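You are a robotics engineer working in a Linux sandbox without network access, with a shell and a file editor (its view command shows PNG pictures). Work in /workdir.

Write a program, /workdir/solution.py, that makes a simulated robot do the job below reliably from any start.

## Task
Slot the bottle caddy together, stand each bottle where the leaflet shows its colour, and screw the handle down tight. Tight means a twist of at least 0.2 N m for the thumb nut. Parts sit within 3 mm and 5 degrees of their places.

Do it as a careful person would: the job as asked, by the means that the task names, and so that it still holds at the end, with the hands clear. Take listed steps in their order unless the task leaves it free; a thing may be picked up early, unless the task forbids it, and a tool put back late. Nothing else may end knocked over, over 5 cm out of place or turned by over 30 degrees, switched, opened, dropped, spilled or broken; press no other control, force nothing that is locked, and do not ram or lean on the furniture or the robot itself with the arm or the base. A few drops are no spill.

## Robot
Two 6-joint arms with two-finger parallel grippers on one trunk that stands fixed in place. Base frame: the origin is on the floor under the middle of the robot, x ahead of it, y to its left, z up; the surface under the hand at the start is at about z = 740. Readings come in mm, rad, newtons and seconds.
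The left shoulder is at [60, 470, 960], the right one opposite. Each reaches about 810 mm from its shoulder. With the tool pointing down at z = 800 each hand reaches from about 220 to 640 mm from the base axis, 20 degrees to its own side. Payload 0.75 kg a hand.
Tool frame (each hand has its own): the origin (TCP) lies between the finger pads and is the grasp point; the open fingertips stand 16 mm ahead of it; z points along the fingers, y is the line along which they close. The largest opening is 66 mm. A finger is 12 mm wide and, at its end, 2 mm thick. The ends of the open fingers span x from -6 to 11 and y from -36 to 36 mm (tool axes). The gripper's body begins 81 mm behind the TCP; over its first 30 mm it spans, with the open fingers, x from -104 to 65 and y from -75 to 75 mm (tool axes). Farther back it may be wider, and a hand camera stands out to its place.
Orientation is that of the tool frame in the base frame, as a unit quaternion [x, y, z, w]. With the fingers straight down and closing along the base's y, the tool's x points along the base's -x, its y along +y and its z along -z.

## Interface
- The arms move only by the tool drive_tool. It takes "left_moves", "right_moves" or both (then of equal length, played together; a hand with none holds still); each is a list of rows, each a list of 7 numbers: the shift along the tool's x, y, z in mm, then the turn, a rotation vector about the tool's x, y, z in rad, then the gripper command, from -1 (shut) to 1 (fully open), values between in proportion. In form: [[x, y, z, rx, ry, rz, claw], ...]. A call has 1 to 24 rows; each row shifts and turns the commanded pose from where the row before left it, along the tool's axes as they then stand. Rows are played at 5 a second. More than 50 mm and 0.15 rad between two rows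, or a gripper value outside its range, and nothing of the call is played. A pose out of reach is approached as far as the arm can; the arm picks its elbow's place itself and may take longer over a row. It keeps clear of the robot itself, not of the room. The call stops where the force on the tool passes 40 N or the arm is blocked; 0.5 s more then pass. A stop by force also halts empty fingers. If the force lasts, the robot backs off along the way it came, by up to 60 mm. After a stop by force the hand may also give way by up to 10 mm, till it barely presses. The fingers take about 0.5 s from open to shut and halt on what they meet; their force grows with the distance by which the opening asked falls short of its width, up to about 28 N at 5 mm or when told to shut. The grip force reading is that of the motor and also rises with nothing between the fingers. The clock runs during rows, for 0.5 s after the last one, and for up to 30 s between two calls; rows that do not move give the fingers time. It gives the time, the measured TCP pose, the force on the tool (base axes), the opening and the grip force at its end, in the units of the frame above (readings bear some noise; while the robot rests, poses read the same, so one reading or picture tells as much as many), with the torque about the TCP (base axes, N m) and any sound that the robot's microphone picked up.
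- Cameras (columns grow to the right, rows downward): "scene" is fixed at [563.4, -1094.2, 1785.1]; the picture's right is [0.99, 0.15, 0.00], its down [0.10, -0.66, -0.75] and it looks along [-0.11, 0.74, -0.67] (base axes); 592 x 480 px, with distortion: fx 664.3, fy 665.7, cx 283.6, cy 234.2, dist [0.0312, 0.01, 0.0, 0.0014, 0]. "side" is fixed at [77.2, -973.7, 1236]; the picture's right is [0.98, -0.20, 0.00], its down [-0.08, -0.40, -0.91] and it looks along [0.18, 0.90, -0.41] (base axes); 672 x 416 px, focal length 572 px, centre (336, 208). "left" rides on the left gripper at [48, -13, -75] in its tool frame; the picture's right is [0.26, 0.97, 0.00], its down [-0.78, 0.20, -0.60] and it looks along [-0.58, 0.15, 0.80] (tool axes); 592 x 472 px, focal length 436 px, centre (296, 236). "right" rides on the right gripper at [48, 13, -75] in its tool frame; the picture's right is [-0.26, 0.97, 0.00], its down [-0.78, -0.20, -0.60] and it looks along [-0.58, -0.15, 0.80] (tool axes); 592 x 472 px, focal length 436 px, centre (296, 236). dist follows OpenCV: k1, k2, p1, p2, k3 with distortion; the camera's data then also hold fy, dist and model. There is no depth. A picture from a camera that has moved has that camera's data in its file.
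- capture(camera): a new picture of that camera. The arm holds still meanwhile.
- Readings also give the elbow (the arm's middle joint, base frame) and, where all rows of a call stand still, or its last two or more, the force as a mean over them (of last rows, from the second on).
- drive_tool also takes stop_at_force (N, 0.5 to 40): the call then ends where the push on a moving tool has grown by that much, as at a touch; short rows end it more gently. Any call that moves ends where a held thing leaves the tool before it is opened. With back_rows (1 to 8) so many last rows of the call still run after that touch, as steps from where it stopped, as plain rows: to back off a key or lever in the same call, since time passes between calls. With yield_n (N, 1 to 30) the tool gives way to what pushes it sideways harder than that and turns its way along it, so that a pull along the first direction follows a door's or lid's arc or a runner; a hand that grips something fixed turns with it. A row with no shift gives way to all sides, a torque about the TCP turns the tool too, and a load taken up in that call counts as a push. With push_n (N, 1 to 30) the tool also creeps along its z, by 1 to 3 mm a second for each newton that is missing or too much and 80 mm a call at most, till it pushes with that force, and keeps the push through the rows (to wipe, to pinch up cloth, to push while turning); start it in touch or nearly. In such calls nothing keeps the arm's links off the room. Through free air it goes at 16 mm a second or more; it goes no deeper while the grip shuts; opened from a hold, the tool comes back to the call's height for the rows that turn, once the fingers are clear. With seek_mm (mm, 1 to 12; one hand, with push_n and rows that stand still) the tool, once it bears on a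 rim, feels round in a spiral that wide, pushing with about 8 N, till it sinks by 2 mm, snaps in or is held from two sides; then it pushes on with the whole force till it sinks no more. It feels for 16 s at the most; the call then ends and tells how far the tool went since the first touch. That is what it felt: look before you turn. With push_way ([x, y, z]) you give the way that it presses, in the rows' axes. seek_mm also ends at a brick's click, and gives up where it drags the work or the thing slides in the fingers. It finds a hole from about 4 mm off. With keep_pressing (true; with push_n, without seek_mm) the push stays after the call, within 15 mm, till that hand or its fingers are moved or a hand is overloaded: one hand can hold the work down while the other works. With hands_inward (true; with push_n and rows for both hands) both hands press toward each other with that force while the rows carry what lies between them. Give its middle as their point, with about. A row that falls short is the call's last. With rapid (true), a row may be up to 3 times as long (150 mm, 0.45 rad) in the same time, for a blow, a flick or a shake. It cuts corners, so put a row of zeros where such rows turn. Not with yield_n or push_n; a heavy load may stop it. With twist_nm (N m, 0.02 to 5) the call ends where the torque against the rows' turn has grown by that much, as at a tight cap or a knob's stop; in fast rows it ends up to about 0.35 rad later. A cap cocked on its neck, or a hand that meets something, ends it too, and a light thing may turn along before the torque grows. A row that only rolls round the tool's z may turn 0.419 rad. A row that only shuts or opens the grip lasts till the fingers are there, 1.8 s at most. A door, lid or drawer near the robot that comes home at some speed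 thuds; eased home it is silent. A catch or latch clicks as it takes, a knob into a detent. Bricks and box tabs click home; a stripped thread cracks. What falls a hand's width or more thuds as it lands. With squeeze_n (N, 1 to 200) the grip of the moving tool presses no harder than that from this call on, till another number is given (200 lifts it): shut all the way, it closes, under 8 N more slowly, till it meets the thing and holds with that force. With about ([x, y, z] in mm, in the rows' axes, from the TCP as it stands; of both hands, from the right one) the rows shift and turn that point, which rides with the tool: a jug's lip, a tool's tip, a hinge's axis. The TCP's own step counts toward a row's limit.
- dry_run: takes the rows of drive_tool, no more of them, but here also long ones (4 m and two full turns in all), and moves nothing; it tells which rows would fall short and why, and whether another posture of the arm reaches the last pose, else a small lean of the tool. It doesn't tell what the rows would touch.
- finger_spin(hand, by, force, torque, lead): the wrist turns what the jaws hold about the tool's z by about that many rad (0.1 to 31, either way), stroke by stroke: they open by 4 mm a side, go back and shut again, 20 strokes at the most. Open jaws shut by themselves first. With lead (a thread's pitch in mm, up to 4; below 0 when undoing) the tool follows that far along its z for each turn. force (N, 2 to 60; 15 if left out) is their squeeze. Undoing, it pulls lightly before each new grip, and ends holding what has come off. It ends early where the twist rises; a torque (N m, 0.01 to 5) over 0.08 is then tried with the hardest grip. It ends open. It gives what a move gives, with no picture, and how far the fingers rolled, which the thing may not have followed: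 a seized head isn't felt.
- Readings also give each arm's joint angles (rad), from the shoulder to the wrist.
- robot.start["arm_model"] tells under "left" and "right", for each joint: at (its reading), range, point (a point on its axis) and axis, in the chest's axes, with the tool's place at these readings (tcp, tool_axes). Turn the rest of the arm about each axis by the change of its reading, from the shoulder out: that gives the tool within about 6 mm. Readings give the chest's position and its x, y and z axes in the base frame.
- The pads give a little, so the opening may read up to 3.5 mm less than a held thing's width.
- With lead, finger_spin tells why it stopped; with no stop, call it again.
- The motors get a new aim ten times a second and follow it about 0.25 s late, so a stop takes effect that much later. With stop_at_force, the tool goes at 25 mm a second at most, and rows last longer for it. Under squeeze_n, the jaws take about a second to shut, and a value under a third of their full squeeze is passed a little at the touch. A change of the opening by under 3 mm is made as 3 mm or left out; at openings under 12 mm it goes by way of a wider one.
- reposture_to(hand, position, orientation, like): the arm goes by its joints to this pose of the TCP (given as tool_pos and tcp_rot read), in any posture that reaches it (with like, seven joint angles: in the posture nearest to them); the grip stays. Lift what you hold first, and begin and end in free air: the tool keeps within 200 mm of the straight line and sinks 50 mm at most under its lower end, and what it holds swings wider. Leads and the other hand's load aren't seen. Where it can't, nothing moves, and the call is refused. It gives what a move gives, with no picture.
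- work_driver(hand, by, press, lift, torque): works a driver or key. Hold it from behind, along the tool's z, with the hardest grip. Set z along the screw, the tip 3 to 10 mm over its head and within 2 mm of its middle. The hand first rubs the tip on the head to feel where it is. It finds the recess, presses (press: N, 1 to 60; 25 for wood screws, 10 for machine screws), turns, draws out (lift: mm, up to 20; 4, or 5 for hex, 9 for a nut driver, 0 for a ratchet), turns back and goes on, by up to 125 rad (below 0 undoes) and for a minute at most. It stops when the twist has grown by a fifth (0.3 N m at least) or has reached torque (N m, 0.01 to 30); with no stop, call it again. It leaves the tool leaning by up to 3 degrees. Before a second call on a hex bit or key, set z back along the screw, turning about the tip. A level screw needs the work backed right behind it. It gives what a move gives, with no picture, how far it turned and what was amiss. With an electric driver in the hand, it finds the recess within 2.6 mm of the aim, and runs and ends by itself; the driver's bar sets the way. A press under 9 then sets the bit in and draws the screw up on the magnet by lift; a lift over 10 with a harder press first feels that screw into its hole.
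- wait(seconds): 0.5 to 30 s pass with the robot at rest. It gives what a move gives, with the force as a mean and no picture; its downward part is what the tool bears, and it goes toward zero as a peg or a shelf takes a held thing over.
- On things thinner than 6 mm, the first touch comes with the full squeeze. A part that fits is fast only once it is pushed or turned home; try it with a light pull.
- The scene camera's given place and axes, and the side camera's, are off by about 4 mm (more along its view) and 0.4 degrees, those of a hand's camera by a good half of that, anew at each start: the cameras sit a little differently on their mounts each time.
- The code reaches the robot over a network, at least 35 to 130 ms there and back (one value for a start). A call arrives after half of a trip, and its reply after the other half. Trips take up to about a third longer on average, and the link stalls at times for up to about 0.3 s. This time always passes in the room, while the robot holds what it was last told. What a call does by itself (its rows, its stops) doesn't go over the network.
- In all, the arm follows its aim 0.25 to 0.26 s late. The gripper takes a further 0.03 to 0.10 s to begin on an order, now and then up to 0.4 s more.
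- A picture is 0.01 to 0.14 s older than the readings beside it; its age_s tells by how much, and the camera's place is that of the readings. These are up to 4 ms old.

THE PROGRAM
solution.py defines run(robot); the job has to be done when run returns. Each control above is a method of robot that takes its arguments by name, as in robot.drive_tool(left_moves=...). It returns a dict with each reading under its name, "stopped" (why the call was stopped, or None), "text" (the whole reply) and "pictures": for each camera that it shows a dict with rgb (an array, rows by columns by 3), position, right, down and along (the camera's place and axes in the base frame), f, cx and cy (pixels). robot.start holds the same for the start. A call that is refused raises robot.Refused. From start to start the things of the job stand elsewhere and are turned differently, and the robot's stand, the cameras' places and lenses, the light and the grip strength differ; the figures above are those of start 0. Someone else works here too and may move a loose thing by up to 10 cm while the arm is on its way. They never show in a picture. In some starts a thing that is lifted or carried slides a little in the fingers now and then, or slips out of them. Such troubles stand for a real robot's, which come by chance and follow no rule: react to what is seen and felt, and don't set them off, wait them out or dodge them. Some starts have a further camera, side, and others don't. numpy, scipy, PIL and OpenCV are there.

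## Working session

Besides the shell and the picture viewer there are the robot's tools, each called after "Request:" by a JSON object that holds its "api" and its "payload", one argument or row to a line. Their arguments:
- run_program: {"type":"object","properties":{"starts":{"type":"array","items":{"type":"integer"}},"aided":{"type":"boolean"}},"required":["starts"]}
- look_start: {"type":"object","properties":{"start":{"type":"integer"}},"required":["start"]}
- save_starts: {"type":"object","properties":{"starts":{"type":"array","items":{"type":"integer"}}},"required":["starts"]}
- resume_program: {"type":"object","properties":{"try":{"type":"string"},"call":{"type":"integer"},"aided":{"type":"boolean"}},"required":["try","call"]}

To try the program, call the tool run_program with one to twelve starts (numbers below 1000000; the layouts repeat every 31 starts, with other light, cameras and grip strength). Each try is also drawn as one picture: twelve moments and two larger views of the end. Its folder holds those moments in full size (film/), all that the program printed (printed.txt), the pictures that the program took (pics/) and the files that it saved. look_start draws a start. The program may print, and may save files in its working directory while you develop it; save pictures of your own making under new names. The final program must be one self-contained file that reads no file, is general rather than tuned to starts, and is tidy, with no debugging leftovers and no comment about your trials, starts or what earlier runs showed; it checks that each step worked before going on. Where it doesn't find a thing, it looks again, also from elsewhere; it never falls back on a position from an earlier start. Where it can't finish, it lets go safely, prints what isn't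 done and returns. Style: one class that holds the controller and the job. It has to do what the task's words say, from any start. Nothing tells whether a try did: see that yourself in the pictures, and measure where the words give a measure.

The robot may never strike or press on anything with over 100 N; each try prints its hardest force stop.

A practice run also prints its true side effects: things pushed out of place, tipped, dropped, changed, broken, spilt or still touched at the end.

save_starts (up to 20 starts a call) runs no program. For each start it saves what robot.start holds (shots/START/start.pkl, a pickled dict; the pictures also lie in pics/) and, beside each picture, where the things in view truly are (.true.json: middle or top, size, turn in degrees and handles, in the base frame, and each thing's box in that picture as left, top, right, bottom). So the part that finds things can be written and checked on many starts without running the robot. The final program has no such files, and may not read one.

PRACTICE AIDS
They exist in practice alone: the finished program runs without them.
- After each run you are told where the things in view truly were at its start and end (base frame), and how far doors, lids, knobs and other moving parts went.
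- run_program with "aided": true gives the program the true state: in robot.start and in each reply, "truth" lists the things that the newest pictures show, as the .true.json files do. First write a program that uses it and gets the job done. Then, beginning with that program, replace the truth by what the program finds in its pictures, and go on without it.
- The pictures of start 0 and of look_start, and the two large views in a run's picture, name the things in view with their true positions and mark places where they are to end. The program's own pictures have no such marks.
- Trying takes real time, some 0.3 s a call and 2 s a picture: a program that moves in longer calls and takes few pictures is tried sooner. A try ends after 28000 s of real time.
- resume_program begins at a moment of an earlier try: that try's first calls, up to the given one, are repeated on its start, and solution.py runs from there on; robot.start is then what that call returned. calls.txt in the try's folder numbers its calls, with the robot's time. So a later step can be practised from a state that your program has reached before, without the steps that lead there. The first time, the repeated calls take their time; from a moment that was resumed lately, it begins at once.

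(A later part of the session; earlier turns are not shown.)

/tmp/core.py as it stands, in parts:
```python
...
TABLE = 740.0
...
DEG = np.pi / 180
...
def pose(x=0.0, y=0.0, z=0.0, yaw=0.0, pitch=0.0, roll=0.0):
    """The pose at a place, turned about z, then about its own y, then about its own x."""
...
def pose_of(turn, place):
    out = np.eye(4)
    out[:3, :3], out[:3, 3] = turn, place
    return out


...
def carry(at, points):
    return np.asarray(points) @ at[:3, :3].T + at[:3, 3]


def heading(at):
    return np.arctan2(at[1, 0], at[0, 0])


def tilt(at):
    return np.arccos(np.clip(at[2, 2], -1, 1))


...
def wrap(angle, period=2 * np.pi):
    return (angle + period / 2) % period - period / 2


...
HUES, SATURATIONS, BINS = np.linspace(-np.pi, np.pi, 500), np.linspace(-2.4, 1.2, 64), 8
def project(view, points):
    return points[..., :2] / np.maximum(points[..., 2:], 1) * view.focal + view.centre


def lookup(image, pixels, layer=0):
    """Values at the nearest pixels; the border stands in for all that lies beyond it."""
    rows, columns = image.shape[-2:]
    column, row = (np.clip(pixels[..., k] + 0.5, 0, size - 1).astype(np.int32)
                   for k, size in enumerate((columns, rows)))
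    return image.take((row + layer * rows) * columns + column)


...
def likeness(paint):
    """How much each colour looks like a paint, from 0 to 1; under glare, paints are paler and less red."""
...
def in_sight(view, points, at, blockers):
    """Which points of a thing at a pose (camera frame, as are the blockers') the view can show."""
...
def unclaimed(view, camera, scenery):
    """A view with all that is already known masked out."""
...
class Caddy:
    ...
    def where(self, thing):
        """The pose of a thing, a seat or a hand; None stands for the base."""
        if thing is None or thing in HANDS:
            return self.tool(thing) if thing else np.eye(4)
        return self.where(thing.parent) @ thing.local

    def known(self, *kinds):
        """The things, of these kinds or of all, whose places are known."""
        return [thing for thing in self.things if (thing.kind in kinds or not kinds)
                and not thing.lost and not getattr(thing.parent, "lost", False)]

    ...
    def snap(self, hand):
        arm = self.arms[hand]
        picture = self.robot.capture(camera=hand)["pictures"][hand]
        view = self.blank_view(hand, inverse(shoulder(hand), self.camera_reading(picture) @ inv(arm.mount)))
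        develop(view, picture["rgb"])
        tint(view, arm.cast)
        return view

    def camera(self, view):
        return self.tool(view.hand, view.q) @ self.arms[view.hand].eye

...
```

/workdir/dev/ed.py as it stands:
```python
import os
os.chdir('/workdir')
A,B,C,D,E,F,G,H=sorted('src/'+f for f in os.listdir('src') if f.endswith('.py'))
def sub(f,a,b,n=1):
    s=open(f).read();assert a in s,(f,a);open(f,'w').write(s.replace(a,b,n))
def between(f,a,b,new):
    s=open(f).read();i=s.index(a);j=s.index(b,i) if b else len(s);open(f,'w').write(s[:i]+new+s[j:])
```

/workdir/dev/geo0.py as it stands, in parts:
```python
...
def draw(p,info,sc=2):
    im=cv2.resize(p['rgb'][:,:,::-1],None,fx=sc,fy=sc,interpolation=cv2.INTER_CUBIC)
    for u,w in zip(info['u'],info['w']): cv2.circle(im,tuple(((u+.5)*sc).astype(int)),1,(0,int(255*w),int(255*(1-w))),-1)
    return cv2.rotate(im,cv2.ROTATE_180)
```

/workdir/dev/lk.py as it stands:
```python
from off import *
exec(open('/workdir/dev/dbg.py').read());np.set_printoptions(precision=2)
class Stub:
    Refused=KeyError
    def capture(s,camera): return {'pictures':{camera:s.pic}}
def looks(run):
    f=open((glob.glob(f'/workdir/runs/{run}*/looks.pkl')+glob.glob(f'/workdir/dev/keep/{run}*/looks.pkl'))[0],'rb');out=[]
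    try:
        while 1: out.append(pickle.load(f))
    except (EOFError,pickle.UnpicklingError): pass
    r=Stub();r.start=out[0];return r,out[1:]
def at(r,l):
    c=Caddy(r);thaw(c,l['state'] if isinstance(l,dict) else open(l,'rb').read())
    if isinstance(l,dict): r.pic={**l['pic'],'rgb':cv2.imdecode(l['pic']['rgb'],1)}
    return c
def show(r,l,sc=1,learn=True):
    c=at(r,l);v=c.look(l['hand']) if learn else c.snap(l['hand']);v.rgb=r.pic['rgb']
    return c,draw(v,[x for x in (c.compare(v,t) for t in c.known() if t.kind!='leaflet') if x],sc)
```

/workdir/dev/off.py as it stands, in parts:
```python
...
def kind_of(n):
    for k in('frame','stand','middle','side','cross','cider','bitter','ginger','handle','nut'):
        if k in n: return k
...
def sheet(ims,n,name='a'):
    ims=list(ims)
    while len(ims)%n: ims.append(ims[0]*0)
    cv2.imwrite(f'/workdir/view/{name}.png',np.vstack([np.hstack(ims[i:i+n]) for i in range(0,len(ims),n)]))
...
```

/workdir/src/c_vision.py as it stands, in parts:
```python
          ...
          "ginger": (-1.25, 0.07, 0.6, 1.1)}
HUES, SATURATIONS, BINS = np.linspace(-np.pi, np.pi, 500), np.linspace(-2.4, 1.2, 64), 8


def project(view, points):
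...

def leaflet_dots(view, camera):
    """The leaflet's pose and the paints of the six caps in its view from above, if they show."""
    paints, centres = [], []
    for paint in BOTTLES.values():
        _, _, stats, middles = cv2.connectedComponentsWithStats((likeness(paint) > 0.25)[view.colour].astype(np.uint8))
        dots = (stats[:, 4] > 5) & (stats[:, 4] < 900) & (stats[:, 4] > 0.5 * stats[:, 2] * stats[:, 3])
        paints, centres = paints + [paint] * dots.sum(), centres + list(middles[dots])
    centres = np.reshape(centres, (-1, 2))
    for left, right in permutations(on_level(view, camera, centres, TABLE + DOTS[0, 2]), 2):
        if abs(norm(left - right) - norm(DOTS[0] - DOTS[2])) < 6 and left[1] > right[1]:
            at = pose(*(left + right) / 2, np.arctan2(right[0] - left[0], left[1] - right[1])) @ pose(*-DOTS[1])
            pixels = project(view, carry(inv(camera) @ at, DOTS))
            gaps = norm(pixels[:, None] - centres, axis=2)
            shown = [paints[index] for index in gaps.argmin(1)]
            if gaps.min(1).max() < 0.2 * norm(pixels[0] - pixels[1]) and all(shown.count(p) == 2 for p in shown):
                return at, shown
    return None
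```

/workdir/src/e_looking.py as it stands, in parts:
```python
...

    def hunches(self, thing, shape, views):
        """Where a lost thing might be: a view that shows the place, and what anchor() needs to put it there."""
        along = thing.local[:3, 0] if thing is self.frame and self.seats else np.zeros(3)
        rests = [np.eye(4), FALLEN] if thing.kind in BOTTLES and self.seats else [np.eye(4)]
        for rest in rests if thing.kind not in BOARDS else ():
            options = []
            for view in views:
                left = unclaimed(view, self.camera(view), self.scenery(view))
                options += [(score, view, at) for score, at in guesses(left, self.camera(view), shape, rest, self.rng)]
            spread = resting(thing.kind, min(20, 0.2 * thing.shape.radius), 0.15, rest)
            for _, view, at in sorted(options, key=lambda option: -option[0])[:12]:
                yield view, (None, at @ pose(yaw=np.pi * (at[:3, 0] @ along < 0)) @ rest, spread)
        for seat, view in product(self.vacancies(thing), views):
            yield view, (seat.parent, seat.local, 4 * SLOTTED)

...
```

Request:
{"api": "run_program", "payload": {
  "starts": [208,205,206,213,215],
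  "aided": true
}}

```text
start 208: the program ran to its end; ended at 319 s after 162 calls; force stops 0; side effects: none; picture: runs/043_start208/film.png
truly, at the start (base frame, mm): caddy frame middle [471.0, 131.0, 834.0], turned 112.0 degrees; side board middle [273.0, 401.0, 779.0], turned -76.0 degrees; side board middle [310.0, 410.0, 779.0], turned -76.0 degrees; middle board middle [346.0, 420.0, 779.0], turned -76.0 degrees; cross board middle [383.0, 429.0, 779.0], turned -76.0 degrees; cross board middle [420.0, 438.0, 779.0], turned -76.0 degrees; bitter stubby bottle middle [478.0, -274.0, 812.0], turned 163.0 degrees; bitter stubby bottle middle [729.0, -220.0, 812.0], turned -30.0 degrees; cider stubby bottle middle [615.0, -402.0, 812.0], turned 114.0 degrees; cider stubby bottle middle [599.0, -195.0, 812.0], turned 71.0 degrees; ginger stubby bottle middle [502.0, -57.0, 812.0], turned 145.0 degrees; ginger stubby bottle middle [604.0, -72.0, 812.0], turned 73.0 degrees; handle bar middle [534.0, 439.0, 747.0], turned 76.0 degrees; thumb nut middle [677.0, 320.0, 747.0], turned 98.0 degrees; board stand middle [346.0, 420.0, 751.0], turned -76.0 degrees; leaflet middle [790.0, 428.0, 873.0], turned -75.0 degrees
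truly, at the end (base frame, mm): caddy frame middle [471.0, 131.0, 834.0], turned 112.0 degrees; side board middle [271.0, 401.0, 779.0], turned -76.0 degrees; side board middle [502.0, 303.0, 760.0], turned -12.0 degrees; middle board middle [364.0, 340.0, 764.0], turned -75.0 degrees; cross board middle [382.0, 429.0, 779.0], turned -76.0 degrees; cross board middle [593.0, 316.0, 752.0], turned -63.0 degrees; bitter stubby bottle middle [478.0, -274.0, 812.0], turned 163.0 degrees; bitter stubby bottle middle [729.0, -220.0, 812.0], turned -30.0 degrees; cider stubby bottle middle [615.0, -402.0, 812.0], turned 114.0 degrees; cider stubby bottle middle [599.0, -195.0, 812.0], turned 71.0 degrees; ginger stubby bottle middle [490.0, -406.0, 812.0], turned 115.0 degrees; ginger stubby bottle middle [589.0, -308.0, 812.0], turned 88.0 degrees; handle bar middle [534.0, 439.0, 747.0], turned 76.0 degrees; thumb nut middle [677.0, 320.0, 747.0], turned 98.0 degrees; board stand middle [345.0, 419.0, 751.0], turned -76.0 degrees
DROP middle 0.48 [396.6 353.1 966. ]
DROP side 0.62 [445.6 310.5 948. ]
DROP cross 0.58 [466.8 263.9 997.7]
bottles  twists []
calls 162 looks 58 cpu 56

start 205: the program ran to its end; ended at 399 s after 227 calls; force stops 0; side effects: none; picture: runs/043_start205/film.png
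truly, at the start (base frame, mm): caddy frame middle [443.0, 38.0, 834.0], turned -92.0 degrees; side board middle [340.0, 308.0, 779.0], turned -93.0 degrees; side board middle [378.0, 305.0, 779.0], turned -93.0 degrees; middle board middle [416.0, 303.0, 779.0], turned -93.0 degrees; cross board middle [454.0, 301.0, 779.0], turned -93.0 degrees; cross board middle [492.0, 299.0, 779.0], turned -93.0 degrees; bitter stubby bottle middle [427.0, -288.0, 812.0], turned 116.0 degrees; bitter stubby bottle middle [526.0, -374.0, 812.0], turned -87.0 degrees; cider stubby bottle middle [443.0, -455.0, 812.0], turned -17.0 degrees; cider stubby bottle middle [405.0, -147.0, 812.0], turned -108.0 degrees; ginger stubby bottle middle [574.0, -184.0, 812.0], turned -48.0 degrees; ginger stubby bottle middle [287.0, -137.0, 812.0], turned 43.0 degrees; handle bar middle [597.0, 251.0, 747.0], turned 84.0 degrees; thumb nut middle [273.0, 292.0, 747.0], turned -62.0 degrees; thumb nut middle [289.0, 76.0, 747.0], turned -18.0 degrees; board stand middle [416.0, 303.0, 751.0], turned -93.0 degrees
truly, at the end (base frame, mm): caddy frame middle [433.0, 61.0, 834.0], turned -86.0 degrees; side board middle [358.0, 286.0, 779.0], turned -92.0 degrees; side board middle [376.0, 306.0, 779.0], turned -93.0 degrees; middle board middle [433.0, 61.0, 783.0], turned -86.0 degrees; cross board middle [452.0, 301.0, 779.0], turned -93.0 degrees; cross board middle [487.0, 286.0, 793.0], turned -89.0 degrees; bitter stubby bottle middle [427.0, -288.0, 812.0], turned 116.0 degrees; bitter stubby bottle middle [526.0, -374.0, 812.0], turned -87.0 degrees; cider stubby bottle middle [443.0, -455.0, 812.0], turned -17.0 degrees; cider stubby bottle middle [338.0, -380.0, 812.0], turned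 -123.0 degrees; ginger stubby bottle middle [574.0, -184.0, 812.0], turned -48.0 degrees; ginger stubby bottle middle [298.0, -521.0, 812.0], turned -17.0 degrees; handle bar middle [599.0, 251.0, 747.0], turned 83.0 degrees; thumb nut middle [273.0, 292.0, 747.0], turned -62.0 degrees; thumb nut middle [281.0, 482.0, 747.0], turned 57.0 degrees; board stand middle [414.0, 303.0, 751.0], turned -93.0 degrees
DROP side 0.33 [349.2 284.8 876. ]
DROP cross 0.23 [486.6 286.1 923.5]
bottles  twists []
calls 227 looks 82 cpu 63

start 206: the program ran to its end; ended at 434 s after 229 calls; force stops 0; side effects: hb caddy side a on the floor; picture: runs/043_start206/film.png
truly, at the start (base frame, mm): caddy frame middle [431.0, -19.0, 834.0], turned 155.0 degrees; side board middle [311.0, 311.0, 779.0], turned -98.0 degrees; side board middle [349.0, 306.0, 779.0], turned -98.0 degrees; middle board middle [386.0, 300.0, 779.0], turned -98.0 degrees; cross board middle [424.0, 295.0, 779.0], turned -98.0 degrees; cross board middle [462.0, 290.0, 779.0], turned -98.0 degrees; bitter stubby bottle middle [656.0, -183.0, 812.0], turned -34.0 degrees; bitter stubby bottle middle [508.0, -264.0, 812.0], turned -146.0 degrees; cider stubby bottle middle [353.0, -437.0, 812.0], turned 174.0 degrees; cider stubby bottle middle [362.0, -344.0, 812.0], turned 86.0 degrees; ginger stubby bottle middle [363.0, -221.0, 812.0], turned 52.0 degrees; ginger stubby bottle middle [559.0, -437.0, 812.0], turned -80.0 degrees; handle bar middle [626.0, 277.0, 747.0], turned 123.0 degrees; thumb nut middle [560.0, 142.0, 747.0], turned -69.0 degrees; thumb nut middle [377.0, 166.0, 747.0], turned 75.0 degrees; board stand middle [386.0, 300.0, 751.0], turned -98.0 degrees
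truly, at the end (base frame, mm): 
DROP side 0.77 [286.5 150.4 918.1]
DROP cross 0.34 [419.5 173.  895.5]
DROP handle 0.59 [443.8 120.9 980. ]
bottles  twists []
calls 229 looks 82 cpu 63

start 213: the program ran to its end; ended at 329 s after 178 calls; force stops 0; side effects: none; picture: runs/043_start213/film.png
truly, at the start (base frame, mm): caddy frame middle [540.0, 119.0, 834.0], turned -15.0 degrees; side board middle [380.0, 400.0, 779.0], turned -104.0 degrees; side board middle [417.0, 391.0, 779.0], turned -104.0 degrees; middle board middle [453.0, 381.0, 779.0], turned -104.0 degrees; cross board middle [490.0, 372.0, 779.0], turned -104.0 degrees; cross board middle [527.0, 362.0, 779.0], turned -104.0 degrees; bitter stubby bottle middle [553.0, -117.0, 812.0], turned 101.0 degrees; bitter stubby bottle middle [423.0, -297.0, 812.0], turned 116.0 degrees; cider stubby bottle middle [654.0, -90.0, 812.0], turned 62.0 degrees; cider stubby bottle middle [541.0, -348.0, 812.0], turned 149.0 degrees; ginger stubby bottle middle [388.0, -44.0, 812.0], turned 172.0 degrees; ginger stubby bottle middle [500.0, -210.0, 812.0], turned -94.0 degrees; handle bar middle [688.0, 429.0, 747.0], turned 97.0 degrees; thumb nut middle [322.0, 215.0, 747.0], turned -26.0 degrees; thumb nut middle [301.0, 347.0, 747.0], turned -24.0 degrees; board stand middle [453.0, 381.0, 751.0], turned -104.0 degrees
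truly, at the end (base frame, mm): caddy frame middle [459.0, 124.0, 834.0], turned -9.0 degrees; side board middle [380.0, 401.0, 779.0], turned -105.0 degrees; side board middle [400.0, 392.0, 784.0], turned -105.0 degrees; middle board middle [440.0, 308.0, 765.0], turned -105.0 degrees; cross board middle [566.0, 293.0, 747.0], turned -131.0 degrees; cross board middle [529.0, 362.0, 779.0], turned -105.0 degrees; bitter stubby bottle middle [553.0, -117.0, 812.0], turned 101.0 degrees; bitter stubby bottle middle [423.0, -297.0, 812.0], turned 116.0 degrees; cider stubby bottle middle [654.0, -90.0, 812.0], turned 62.0 degrees; cider stubby bottle middle [541.0, -348.0, 812.0], turned 149.0 degrees; ginger stubby bottle middle [364.0, -419.0, 812.0], turned 142.0 degrees; ginger stubby bottle middle [500.0, -210.0, 812.0], turned -94.0 degrees; handle bar middle [688.0, 429.0, 747.0], turned 97.0 degrees; thumb nut middle [339.0, 560.0, 747.0], turned 35.0 degrees; thumb nut middle [301.0, 347.0, 747.0], turned -24.0 degrees; board stand middle [456.0, 381.0, 751.0], turned -105.0 degrees
DROP middle 0.26 [466.6 318.6 894.3]
DROP side 0.10 [425.4 378.8 827.2]
DROP cross 0.55 [511.4 264.1 874.3]
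bottles  twists []
calls 178 looks 62 cpu 60

start 215: the program ran to its end; ended at 379 s after 217 calls; force stops 0; side effects: none; picture: runs/043_start215/film.png
truly, at the start (base frame, mm): caddy frame middle [435.0, 27.0, 834.0], turned -84.0 degrees; side board middle [289.0, 304.0, 779.0], turned -80.0 degrees; side board middle [326.0, 310.0, 779.0], turned -80.0 degrees; middle board middle [364.0, 317.0, 779.0], turned -80.0 degrees; cross board middle [401.0, 324.0, 779.0], turned -80.0 degrees; cross board middle [438.0, 330.0, 779.0], turned -80.0 degrees; bitter stubby bottle middle [637.0, -95.0, 812.0], turned 137.0 degrees; bitter stubby bottle middle [556.0, -423.0, 812.0], turned 104.0 degrees; cider stubby bottle middle [425.0, -437.0, 812.0], turned 94.0 degrees; cider stubby bottle middle [320.0, -243.0, 812.0], turned 122.0 degrees; ginger stubby bottle middle [570.0, -198.0, 812.0], turned 168.0 degrees; ginger stubby bottle middle [275.0, -129.0, 812.0], turned -129.0 degrees; handle bar middle [544.0, 213.0, 747.0], turned -86.0 degrees; thumb nut middle [612.0, 35.0, 747.0], turned -173.0 degrees; thumb nut middle [457.0, -284.0, 747.0], turned 45.0 degrees; board stand middle [364.0, 317.0, 751.0], turned -80.0 degrees
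truly, at the end (base frame, mm): 
DROP cross 0.75 [439.4  92.8 903.5]
DROP handle 0.78 [394.7  55.  990. ]
bottles  twists []
calls 217 looks 86 cpu 60
```

```bash
cd /workdir/dev; cat > /tmp/v.py <<'EOF'
from lk import *
ims=[]
for run in ('043_start208','043_start205','043_start206','043_start213','043_start215'):
    f=sorted(glob.glob(f'/workdir/runs/{run}/film/*'))[-1];im=cv2.imread(f);print(im.shape)
    ims.append(cv2.resize(im[70:330,170:430],(430,430),interpolation=cv2.INTER_CUBIC))
    r,L=looks(run);T={}
    for l in L[-28:]:
        for t in l['truth']:
            if 'board' in t['name'] and 'stand' not in t['name'] or 'handle' in t['name']: T[tuple(t['centre'])]=t
    for t in T.values():
        if t['centre'][2] not in (779,783) or 0: print(run,{k:v for k,v in t.items() if k not in('box','boxes','handles')})
sheet(ims,3)
EOF
./py /tmp/v.py | cut -c1-220
```

```text
(400, 640, 3)
043_start208 {'name': 'side board', 'centre': [502.0, 303.0, 760.0], 'size': [209.0, 6.0, 62.0], 'yaw': -12.0, 'tilt': 90, 'foot_top_z': [740.0, 780.0]}
043_start208 {'name': 'middle board', 'centre': [364.0, 340.0, 764.0], 'size': [209.0, 6.0, 62.0], 'yaw': -75.0, 'tilt': 90, 'foot_top_z': [751.0, 777.0]}
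043_start208 {'name': 'cross board', 'centre': [593.0, 316.0, 752.0], 'size': [164.0, 6.0, 62.0], 'yaw': -63.0, 'tilt': 102, 'foot_top_z': [742.0, 761.0]}
043_start208 {'name': 'handle bar', 'centre': [534.0, 439.0, 747.0], 'size': [248.0, 24.0, 15.0], 'yaw': 76.0, 'tilt': 0, 'foot_top_z': [740.0, 755.0]}
(400, 640, 3)
043_start205 {'name': 'cross board', 'centre': [487.0, 286.0, 793.0], 'size': [164.0, 6.0, 62.0], 'yaw': -89.0, 'tilt': 0, 'foot_top_z': [762.0, 824.0]}
043_start205 {'name': 'handle bar', 'centre': [597.0, 251.0, 747.0], 'size': [248.0, 24.0, 15.0], 'yaw': 84.0, 'tilt': 0, 'foot_top_z': [740.0, 755.0]}
043_start205 {'name': 'handle bar', 'centre': [599.0, 251.0, 747.0], 'size': [248.0, 24.0, 15.0], 'yaw': 83.0, 'tilt': 0, 'foot_top_z': [740.0, 755.0]}
(400, 640, 3)
(400, 640, 3)
043_start213 {'name': 'side board', 'centre': [400.0, 392.0, 784.0], 'size': [209.0, 6.0, 62.0], 'yaw': -105.0, 'tilt': 40, 'foot_top_z': [758.0, 810.0]}
043_start213 {'name': 'middle board', 'centre': [440.0, 308.0, 765.0], 'size': [209.0, 6.0, 62.0], 'yaw': -105.0, 'tilt': 90, 'foot_top_z': [752.0, 777.0]}
043_start213 {'name': 'cross board', 'centre': [566.0, 293.0, 747.0], 'size': [164.0, 6.0, 62.0], 'yaw': -131.0, 'tilt': 98, 'foot_top_z': [740.0, 754.0]}
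043_start213 {'name': 'handle bar', 'centre': [688.0, 429.0, 747.0], 'size': [248.0, 24.0, 15.0], 'yaw': 97.0, 'tilt': 0, 'foot_top_z': [740.0, 755.0]}
(400, 640, 3)
043_start215 {'name': 'side board', 'centre': [324.0, 25.0, 858.0], 'size': [209.0, 6.0, 62.0], 'yaw': -67.0, 'tilt': 1, 'foot_top_z': [827.0, 889.0]}
043_start215 {'name': 'handle bar', 'centre': [544.0, 213.0, 747.0], 'size': [248.0, 24.0, 15.0], 'yaw': -86.0, 'tilt': 0, 'foot_top_z': [740.0, 755.0]}
043_start215 {'name': 'side board', 'centre': [325.0, 26.0, 858.0], 'size': [209.0, 6.0, 62.0], 'yaw': -67.0, 'tilt': 0, 'foot_top_z': [827.0, 890.0]}
043_start215 {'name': 'side board', 'centre': [325.0, 25.0, 836.0], 'size': [209.0, 6.0, 62.0], 'yaw': -67.0, 'tilt': 0, 'foot_top_z': [805.0, 867.0]}
043_start215 {'name': 'cross board', 'centre': [437.0, 330.0, 854.0], 'size': [164.0, 6.0, 62.0], 'yaw': -80.0, 'tilt': 0, 'foot_top_z': [823.0, 885.0]}
043_start215 {'name': 'cross board', 'centre': [488.0, 52.0, 799.0], 'size': [164.0, 6.0, 62.0], 'yaw': 16.0, 'tilt': 86, 'foot_top_z': [740.0, 858.0]}
043_start215 {'name': 'cross board', 'centre': [500.0, 55.0, 792.0], 'size': [164.0, 6.0, 62.0], 'yaw': 23.0, 'tilt': 90, 'foot_top_z': [740.0, 844.0]}
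043_start215 {'name': 'handle bar', 'centre': [545.0, 213.0, 780.0], 'size': [248.0, 24.0, 15.0], 'yaw': -86.0, 'tilt': 2, 'foot_top_z': [768.0, 792.0]}
```

View /workdir/view/a.png

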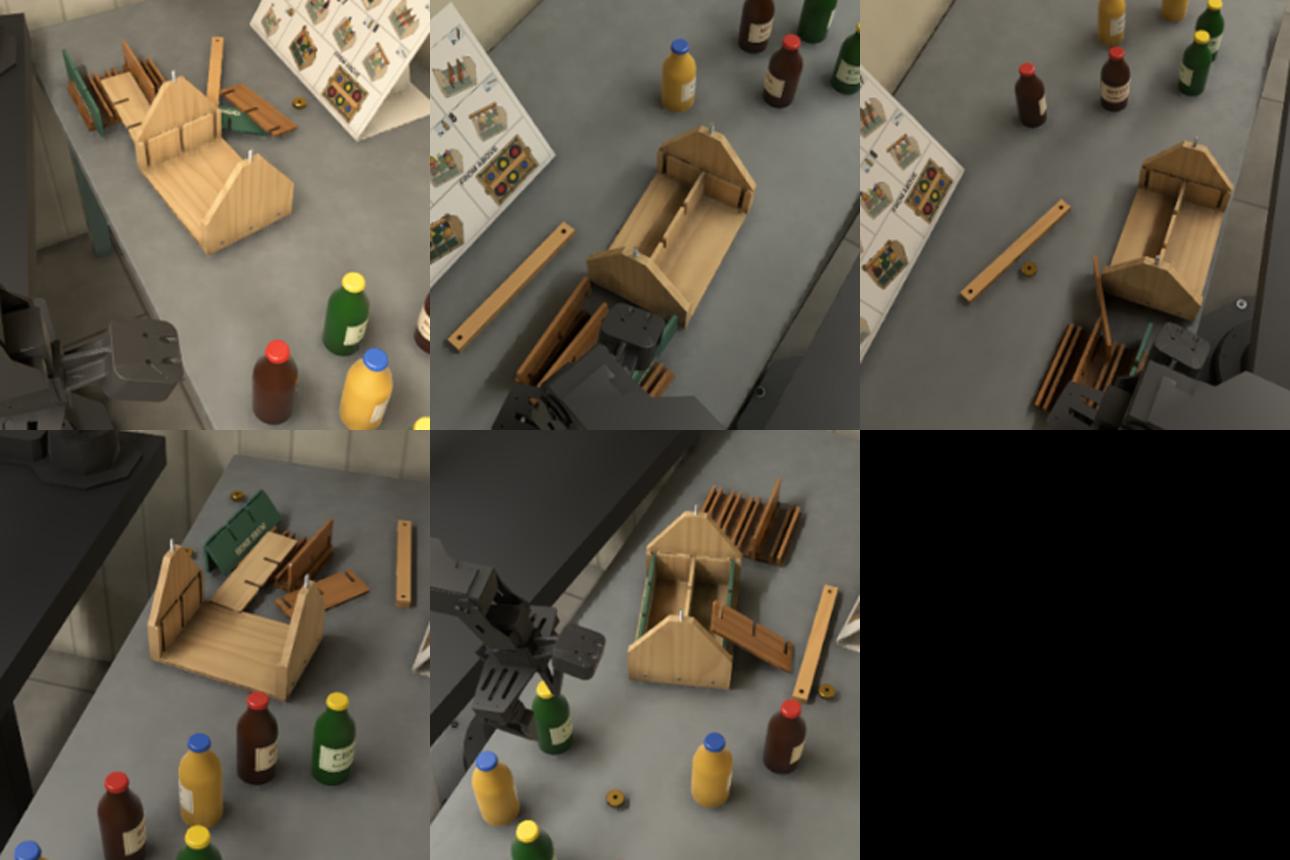

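```bash
cd /workdir/dev; cat > /tmp/e.py <<'EOF'
from ed import *
sub(C,'''def leaflet_dots(''','''def poses_in(cloud, shape, rng):
    """A few poses, turned any way, in which a slab of a shape's size fills most of a cloud of values on a grid."""
    if cloud.max() < 0.5:
        return []
    half, seeds = (shape.high - shape.low) / 2, np.argwhere(cloud >= 0.5) * GRAIN
    probes = np.array(list(product(np.linspace(-1, 1, 9), (-1, 1), np.linspace(-1, 1, 4)))) * (half - 2)
    turns = Rotation.random(12000, rng)
    places = rng.choice(seeds, len(turns)) - turns.apply(rng.choice(probes, len(turns)) / 2)
    for scale in 25 * 0.85 ** np.arange(20):
        points = turns.as_matrix() @ probes.T + places[..., None]
        order = np.argsort(-map_coordinates(cloud, points.swapaxes(0, 1) / GRAIN, order=1).mean(1))
        spans = np.c_[places, ((turns.as_matrix() * half) @ turns.inv().as_matrix()).reshape(-1, 9)]
        best = []
        while len(best) < 20 and len(order):
            best.append(order[0])
            order = order[norm(spans[order] - spans[order[0]], axis=1) > 12 + scale]
        steps = rng.normal(size=(150 * len(best), 6)) * scale / np.r_[1, 1, 1, np.sqrt(half @ half - half ** 2)]
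        steps[:len(best)] = 0
        places, turns = places[best * 150] + steps[:, :3], turns[best * 150] * Rotation.from_rotvec(steps[:, 3:])
    return [pose_of(turn.as_matrix(), place) @ pose(roll=flip) @ pose(*-shape.middle)
            for turn, place in zip(turns[:4], places) for flip in (0, np.pi)]


def leaflet_dots(''')
sub(C,"""np.linspace(-2.4, 1.2, 64), 8
""","""np.linspace(-2.4, 1.2, 64), 8
GRAIN = 5.0
""")
sub(E,'''    def hunches(self''','''    def tumbles(self, thing, views):
        """Poses, turned any way, at which a dropped thing would give all views its paint where they show that."""
        origin, size = pose(*thing.fell_at[:2] - 60 * GRAIN, TABLE - 2), (120, 120, 42)
        points, alike = carry(origin, np.argwhere(np.ones(size)) * GRAIN), likeness(thing.shape.paints[0][0])
        hits, sights, live = np.zeros(len(points)), np.zeros(len(points)), np.nonzero(points[:, 2] > TABLE)[0]
        for exact, view in product((False, True), views):
            back, scenery = inv(self.camera(view)), self.scenery(view)
            seen = in_sight(unclaimed(view, self.camera(view), scenery), points[live], back, [])
            if exact:
                seen ^= in_sight(view, points[live], back, [(shape, back @ at, gap + 1) for shape, at, gap in scenery])
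            sights[live] += seen
            hits[live] += seen * alike[lookup(view.colour, project(view, carry(back, points[live])))]
            live = live[hits[live] > 0.5 * sights[live] - 1.2]
        cloud = ((hits + 0.4) / (sights + 1)).reshape(size)
        return [origin @ at for at in poses_in(cloud, thing.shape, self.rng)]

    def hunches(self''')
EOF
./py /tmp/e.py
cat > fb.py <<'EOF'
from lk import *
def last_survey(run):
    r,L=looks(run);txt=open(glob.glob(f'/workdir/runs/{run}*/log.txt')[0]).read().split('\n')
    n=[int(l[1:l.index(']')]) for l in txt if 'SURVEY' in l][-1];L=[l for l in L if l['call']>n];views=[];T={}
    for l in L:
        c=at(r,l);v=c.snap(l['hand']);v.rgb=r.pic['rgb'];views.append(v)
        for t in l['truth'] or []: T[tuple(t['centre'])]=t
    drops=[(l.split()[1],np.array(l[l.index('[')+1:l.index(']')].split(),float)) for l in open(glob.glob(f'/workdir/runs/{run}*/printed.txt')[0]) if l.startswith('DROP')]
    for t in c.things:
        t.fell_at=dict(drops).get(t.kind) if t.lost else None
    return c,views,list(T.values())
def tell(t,a):
    z=carry(a,t.shape.corners)[:,2];return f"{carry(a,t.shape.middle).round()} yaw{wrap(heading(a),np.pi)/DEG:.0f} tilt{tilt(a)/DEG:.0f} z{z.min():.0f}-{z.max():.0f}"
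def truths(c,t,T):
    return [f"{x['centre']} yaw{wrap(x['yaw']*DEG,np.pi)/DEG:.0f} tilt{x['tilt']} z{x['foot_top_z']}" for x in T if kind_of(x['name'])==t.kind and all(norm(carry(c.where(o),o.shape.middle)-x['centre'])>8 for o in c.known(t.kind) if o is not t)]
EOF
cat > /tmp/t.py <<'EOF'
from fb import *
for run in ('043_start208','043_start205','043_start206','043_start213','043_start215'):
    c,views,T=last_survey(run)
    for t in c.things:
        if t.lost:
            print(run,t.kind,len(views),'TRUE',truths(c,t,T))
            if t.fell_at is None: continue
            t0=time.time();P=c.tumbles(t,views);print('    ',' | '.join(tell(t,a) for a in P[:6:2]),f'{time.time()-t0:.0f}s')
EOF
./py /tmp/t.py
```

```text
043_start208 side 28 TRUE ['[502.0, 303.0, 760.0] yaw-12 tilt90 z[740.0, 780.0]']
     [477. 314. 765.] yaw-12 tilt83 z737-793 | [478. 312. 774.] yaw-25 tilt24 z741-807 | [479. 307. 773.] yaw-19 tilt4 z741-806 6s
043_start208 middle 28 TRUE ['[364.0, 340.0, 764.0] yaw-75 tilt90 z[751.0, 777.0]']
     [483. 100. 828.] yaw3 tilt83 z750-906 | [483. 113. 826.] yaw17 tilt89 z750-902 | [477. 108. 831.] yaw10 tilt84 z751-911 7s
043_start208 nut 28 TRUE ['[677.0, 320.0, 747.0] yaw-82 tilt0 z[740.0, 754.0]']
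043_start205 side 27 TRUE ['[358.0, 286.0, 779.0] yaw88 tilt0 z[748.0, 810.0]']
     [360. 286. 784.] yaw88 tilt6 z743-825 | [361. 286. 786.] yaw87 tilt4 z750-821 | [359. 287. 797.] yaw87 tilt178 z764-830 5s
043_start206 side 28 TRUE []
     [343. 308. 784.] yaw83 tilt0 z753-815 | [341. 284. 784.] yaw83 tilt0 z753-815 | [344. 322. 785.] yaw82 tilt1 z753-817 5s
043_start213 side 28 TRUE ['[400.0, 392.0, 784.0] yaw75 tilt40 z[758.0, 810.0]']
     [395. 394. 794.] yaw76 tilt156 z758-830 | [396. 394. 788.] yaw77 tilt165 z753-822 | [393. 393. 798.] yaw80 tilt157 z758-838 4s
043_start213 middle 28 TRUE ['[440.0, 308.0, 765.0] yaw75 tilt90 z[752.0, 777.0]']
     [461. 138. 755.] yaw-53 tilt90 z752-758 | [459. 133. 761.] yaw-51 tilt92 z751-772 | [465. 154. 772.] yaw-47 tilt128 z750-795 7s
043_start215 cross 14 TRUE []
     [373.  35. 797.] yaw-67 tilt161 z761-832 | [374.  34. 791.] yaw-67 tilt155 z755-827 | [375.  33. 797.] yaw-73 tilt170 z758-835 6s
043_start215 handle 14 TRUE []
     [378.  47. 813.] yaw-68 tilt117 z796-830 | [376.  46. 814.] yaw-73 tilt107 z796-832 | [375.  46. 810.] yaw-71 tilt54 z787-832 6s
```

```bash
cd /workdir/dev; grep -E "FIND|find|SURVEY" ../runs/043_start215/log.txt | tail -5 | cut -c1-100; cat > /tmp/t2.py <<'EOF'
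from fb import *
ims=[]
for run in ('043_start215','043_start208','043_start206'):
    c,views,T=last_survey(run);print(run,[(x['name'],x['centre'],x['tilt']) for x in T if 'cross' in x['name'] or 'handle' in x['name']])
    r,L=looks(run);e=at(r,glob.glob(f'/workdir/runs/{run}/state_end.bin')[0]);print([(t.kind,t.parent and t.parent.kind,tell(t,e.where(t))) for t in e.known('cross','handle')])
    for k in (8,12) if views[0].hand=='right' else (1,5): ims.append(cv2.resize(draw(views[k],[]),None,fx=.72,fy=.72))
sheet(ims[::2]+ims[1::2],3)
EOF
./py /tmp/t2.py
```

```text
[186] SURVEY
[216] FIND cross[442.3  91.  903.7] 
[216] find -> True
[216] FIND handle[395.2  54.9 993.8] 
[216] find -> True
043_start215 []
[('cross', 'stand', '[401. 324. 779.] yaw-80 tilt0 z748-810'), ('cross', 'stand', '[432. 331. 773.] yaw-80 tilt4 z741-805'), ('handle', None, '[590. 136. 747.] yaw-78 tilt0 z740-755')]
043_start208 [('cross board', [382.0, 429.0, 779.0], 0), ('cross board', [593.0, 316.0, 752.0], 102), ('handle bar', [534.0, 439.0, 747.0], 0)]
[('cross', 'stand', '[381. 434. 779.] yaw-75 tilt0 z748-810'), ('cross', 'stand', '[408. 441. 771.] yaw-75 tilt8 z740-803'), ('handle', None, '[532. 447. 747.] yaw77 tilt0 z740-754')]
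043_start206 []
[('cross', 'stand', '[419. 298. 779.] yaw83 tilt0 z748-810'), ('cross', 'stand', '[448. 292. 771.] yaw83 tilt3 z740-803'), ('handle', None, '[588. 114. 747.] yaw63 tilt0 z740-755')]
```

View /workdir/view/a.png

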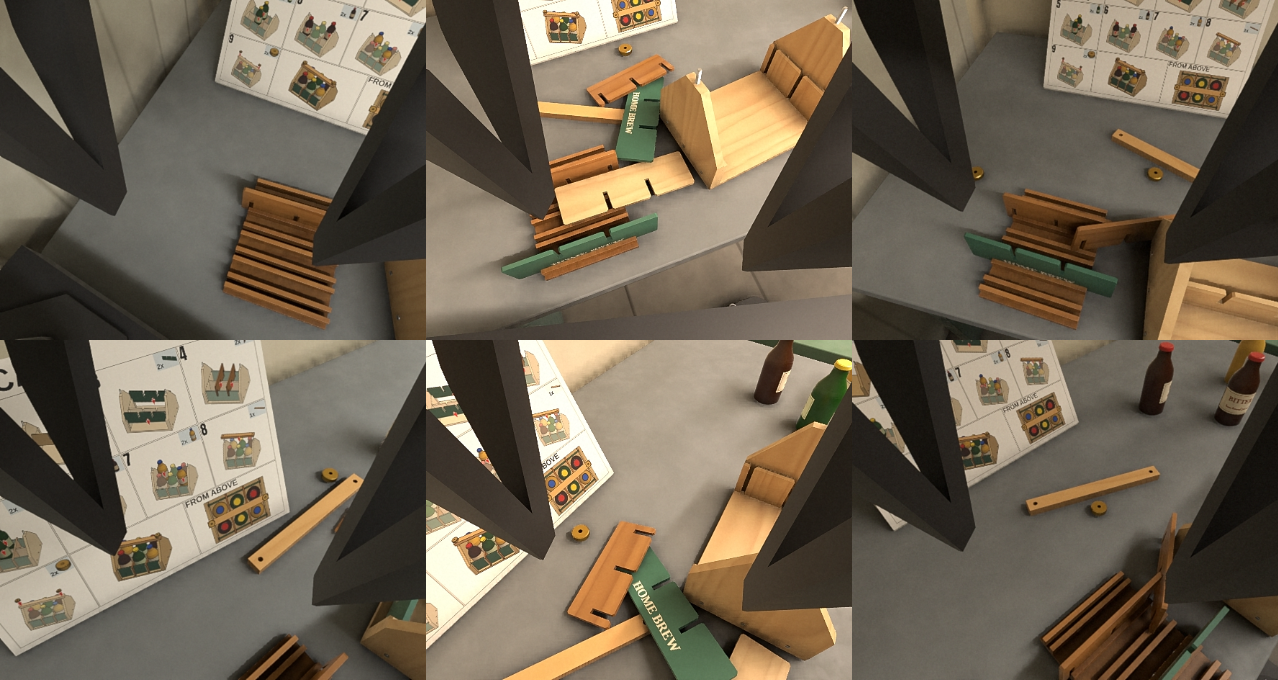

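```bash
cd /workdir/dev; cat > /tmp/e.py <<'EOF'
from ed import *
between(C,'def poses_in(','def leaflet_dots(','''def outline_scores(view, back, shown, turns, places, shape, scale):
    """How much nearer than by chance a shape's edges lie to a view's at each of many poses, where a grid shows them."""
    some = slice(None, None, len(shape.points) // 50)
    points, ways = shape.points[some] @ turns.swapaxes(1, 2) + places[:, None], shape.ways[some] @ turns.swapaxes(1, 2)
    seen = map_coordinates(shown, np.moveaxis(points, 2, 0) / GRAIN, order=0)
    points, ways = carry(back, points), ways @ back[:3, :3].T
    across = np.cross(ways, points)
    bins = np.round(np.arctan2(across[..., 1], across[..., 0]) * BINS / np.pi).astype(np.int32) % BINS
    closeness = 1 / (1 + (view.distance / np.float32(4 * scale)) ** 2)
    closeness -= [cv2.blur(layer, (int(12 * scale),) * 2) for layer in closeness]
    return (lookup(closeness, project(view, points), bins) * seen).mean(1)


def tumbled_poses(shape, cloud, sights, rng):
    """The best poses, turned any way, of a shape in a grid of how its paint fits, given views of that grid."""
    half, seeds = (shape.high - shape.low) / 2, np.argwhere(cloud > 0.42)
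    if not len(seeds):
        return []
    turns, weights = Rotation.random(40000, rng).as_matrix(), cloud[tuple(seeds.T)] ** 6
    middles = GRAIN * rng.choice(seeds, len(turns), p=weights / weights.sum())
    middles += np.einsum("nij,nj->ni", turns, rng.uniform(-half, half, middles.shape) * 0.7)
    for scale in 24 * 0.86 ** np.arange(22):
        places = middles - turns @ shape.middle
        points = turns @ shape.skin[:60].T + places[..., None]
        scores = map_coordinates(cloud, points.swapaxes(0, 1) / GRAIN, order=1).mean(1)
        if scale < 15:
            scores += 2 * np.mean([outline_scores(*sight, turns, places, shape, max(scale, 2)) for sight in sights], 0)
        best, order = [], np.argsort(-scores)
        marks = np.c_[middles, (turns * half @ turns.swapaxes(1, 2)).reshape(-1, 9)]
        while len(best) < 4 + 4 * scale and len(order):
            best.append(order[0])
            order = order[norm(marks[order] - marks[order[0]], axis=1) > 10 + scale]
        chosen = np.resize(best, int(1000 * np.sqrt(scale)))
        steps = rng.normal(size=(len(chosen), 6)) * 0.6 * scale / np.r_[1, 1, 1, np.sqrt(half @ half - half ** 2)]
        steps[:len(best)] = 0
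        middles, turns = middles[chosen] + steps[:, :3], turns[chosen] @ Rotation.from_rotvec(steps[:, 3:]).as_matrix()
        turns[len(best)::3] *= [1, -1, -1]
    return [pose_of(turn, middle - turn @ shape.middle) for turn, middle in zip(turns[:3], middles)]


''')
between(E,'    def tumbles(','    def hunches(','''    def tumbles(self, thing, views):
        """Poses, turned any way, at which a dropped thing would explain the paint and the edges in some views."""
        origin, size = pose(*thing.fell_at[:2] - 60 * GRAIN, TABLE - 2), (120, 120, 42)
        points, alike = carry(origin, np.argwhere(np.ones(size)) * GRAIN), likeness(thing.shape.paints[0][0])
        votes, live, sights = np.zeros((2, len(points))), np.nonzero(points[:, 2] > TABLE)[0], []
        for exact, view in product((False, True), views):
            back, scenery = inv(self.camera(view)), self.scenery(view)
            blockers = [(shape, back @ at, margin + 0.5) for shape, at, margin in scenery if exact]
            seen = live[in_sight(view if exact else unclaimed(view, inv(back), scenery), points[live], back, blockers)]
            fit = alike[lookup(view.colour, project(view, carry(back, points[seen])))]
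            votes[:, seen] += np.array([fit, 1 - fit]) * (0.15 if exact else 1)
            live = live[votes[1, live] < 1.5 * votes[0, live] + 2.5]
            if exact:
                sights.append((view, back @ origin, np.isin(range(len(points)), seen).reshape(size).astype(np.uint8)))
        cloud = ((votes[0] + 0.3) / (votes.sum(0) + 1)).reshape(size)
        sights.sort(key=lambda sight: -(cloud ** 6 * sight[2]).sum())
        return [origin @ at for at in tumbled_poses(thing.shape, cloud, sights[:8], self.rng)]

''')
sub(E,"np.isin(range(len(points)), seen).reshape(size).astype(np.uint8)","np.bincount(seen, minlength=len(points)).astype(np.uint8).reshape(size)")
EOF
./py /tmp/e.py
cat > /tmp/t.py <<'EOF'
from fb import *
for run in sys.argv[1:]:
    c,views,T=last_survey(run)
    for t in c.things:
        if t.kind=='cross' and not t.lost and t.home and t.parent is c.stand and abs(t.local[2,3]-8)>3:
            t.lost=True;t.fell_at=[np.array(l[l.index('[')+1:l.index(']')].split(),float) for l in open(f'/workdir/runs/{run}/printed.txt') if 'DROP cross' in l][0]
    for t in c.things:
        if t.lost and t.fell_at is not None:
            print(run,t.kind,len(views),'TRUE',truths(c,t,T))
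            for k in range(2): t0=time.time();P=c.tumbles(t,views[:14+14*k]);print('    ',' | '.join(tell(t,a) for a in P[:2]),f'{time.time()-t0:.0f}s')
EOF
sed -i 's/^    drops=/    c=at(r,L[min(12,len(L)-1)])\n    drops=/' fb.py
./py /tmp/t.py 043_start208 043_start205 043_start215 > /tmp/o1 & ./py /tmp/t.py 043_start206 043_start213 > /tmp/o2; wait; cat /tmp/o1 /tmp/o2
```

```text
043_start208 side 28 TRUE ['[502.0, 303.0, 760.0] yaw-12 tilt90 z[740.0, 780.0]']
     [504. 309. 762.] yaw-11 tilt95 z739-785 | [501. 309. 758.] yaw-12 tilt81 z731-786 7s
     [503. 310. 763.] yaw-12 tilt88 z739-786 | [503. 309. 762.] yaw-12 tilt95 z744-781 8s
043_start208 middle 28 TRUE ['[364.0, 340.0, 764.0] yaw-75 tilt90 z[751.0, 777.0]']
     [364. 344. 767.] yaw-73 tilt92 z751-784 | [365. 344. 763.] yaw-75 tilt92 z753-773 7s
     [365. 344. 765.] yaw-74 tilt90 z754-776 | [364. 345. 766.] yaw-74 tilt95 z746-787 8s
043_start208 cross 28 TRUE ['[593.0, 316.0, 752.0] yaw-63 tilt102 z[742.0, 761.0]']
     [593. 324. 752.] yaw-61 tilt104 z742-763 | [590. 323. 757.] yaw-60 tilt106 z740-775 7s
     [593. 325. 755.] yaw-63 tilt107 z742-767 | [595. 322. 749.] yaw-62 tilt94 z743-754 8s
043_start205 side 27 TRUE ['[358.0, 286.0, 779.0] yaw88 tilt0 z[748.0, 810.0]']
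     [358. 286. 780.] yaw88 tilt179 z747-813 | [356. 287. 784.] yaw-89 tilt171 z738-830 6s
     [358. 284. 778.] yaw88 tilt1 z745-810 | [357. 286. 783.] yaw89 tilt5 z744-823 7s
043_start205 cross 27 TRUE ['[487.0, 286.0, 793.0] yaw-89 tilt0 z[762.0, 824.0]']
     [586. 214. 761.] yaw82 tilt54 z738-784 | [588. 228. 761.] yaw84 tilt126 z740-782 7s
     [488. 287. 793.] yaw-89 tilt2 z761-825 | [495. 288. 793.] yaw-88 tilt14 z759-827 8s
043_start215 cross 14 TRUE []
     [509.  61. 787.] yaw23 tilt90 z737-837 | [501.  59. 794.] yaw22 tilt90 z743-845 8s
     [507.  61. 788.] yaw23 tilt90 z739-838 | [499.  58. 797.] yaw22 tilt90 z746-847 9s
043_start215 handle 14 TRUE []
     [591. 135. 755.] yaw-77 tilt139 z741-770 | [587. 137. 758.] yaw-81 tilt138 z737-778 8s
     [590. 137. 750.] yaw-77 tilt172 z741-759 | [590. 134. 756.] yaw-80 tilt139 z738-773 8s
043_start206 side 28 TRUE []
     [342. 309. 787.] yaw84 tilt2 z753-821 | [337. 310. 795.] yaw87 tilt172 z750-840 6s
     [342. 307. 786.] yaw82 tilt3 z750-821 | [343. 310. 796.] yaw83 tilt179 z763-829 8s
043_start206 cross 28 TRUE []
     [565. 110. 771.] yaw62 tilt159 z741-801 | [559. 101. 774.] yaw65 tilt157 z740-807 7s
     [414. 191. 781.] yaw-67 tilt8 z739-823 | [559. 100. 772.] yaw63 tilt159 z741-802 9s
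043_start206 handle 28 TRUE []
     [589. 113. 754.] yaw63 tilt47 z740-769 | [584. 116. 759.] yaw67 tilt46 z735-782 7s
     [589. 115. 755.] yaw64 tilt46 z738-771 | [589. 113. 753.] yaw62 tilt135 z736-770 8s
043_start213 side 28 TRUE ['[400.0, 392.0, 784.0] yaw75 tilt40 z[758.0, 810.0]']
     [392. 394. 799.] yaw75 tilt138 z773-826 | [395. 393. 791.] yaw77 tilt136 z757-825 7s
     [398. 392. 788.] yaw75 tilt136 z762-813 | [395. 392. 791.] yaw78 tilt136 z756-825 8s
043_start213 middle 28 TRUE ['[440.0, 308.0, 765.0] yaw75 tilt90 z[752.0, 777.0]']
     [545. 265. 748.] yaw48 tilt84 z741-755 | [530. 270. 791.] yaw32 tilt60 z729-853 8s
     [440. 307. 765.] yaw75 tilt89 z755-776 | [440. 307. 770.] yaw75 tilt92 z751-789 10s
043_start213 cross 28 TRUE ['[566.0, 293.0, 747.0] yaw49 tilt98 z[740.0, 754.0]']
     [564. 291. 751.] yaw49 tilt98 z743-759 | [564. 294. 749.] yaw43 tilt91 z741-758 8s
     [566. 290. 750.] yaw48 tilt99 z740-760 | [563. 293. 756.] yaw51 tilt101 z739-772 10s
```

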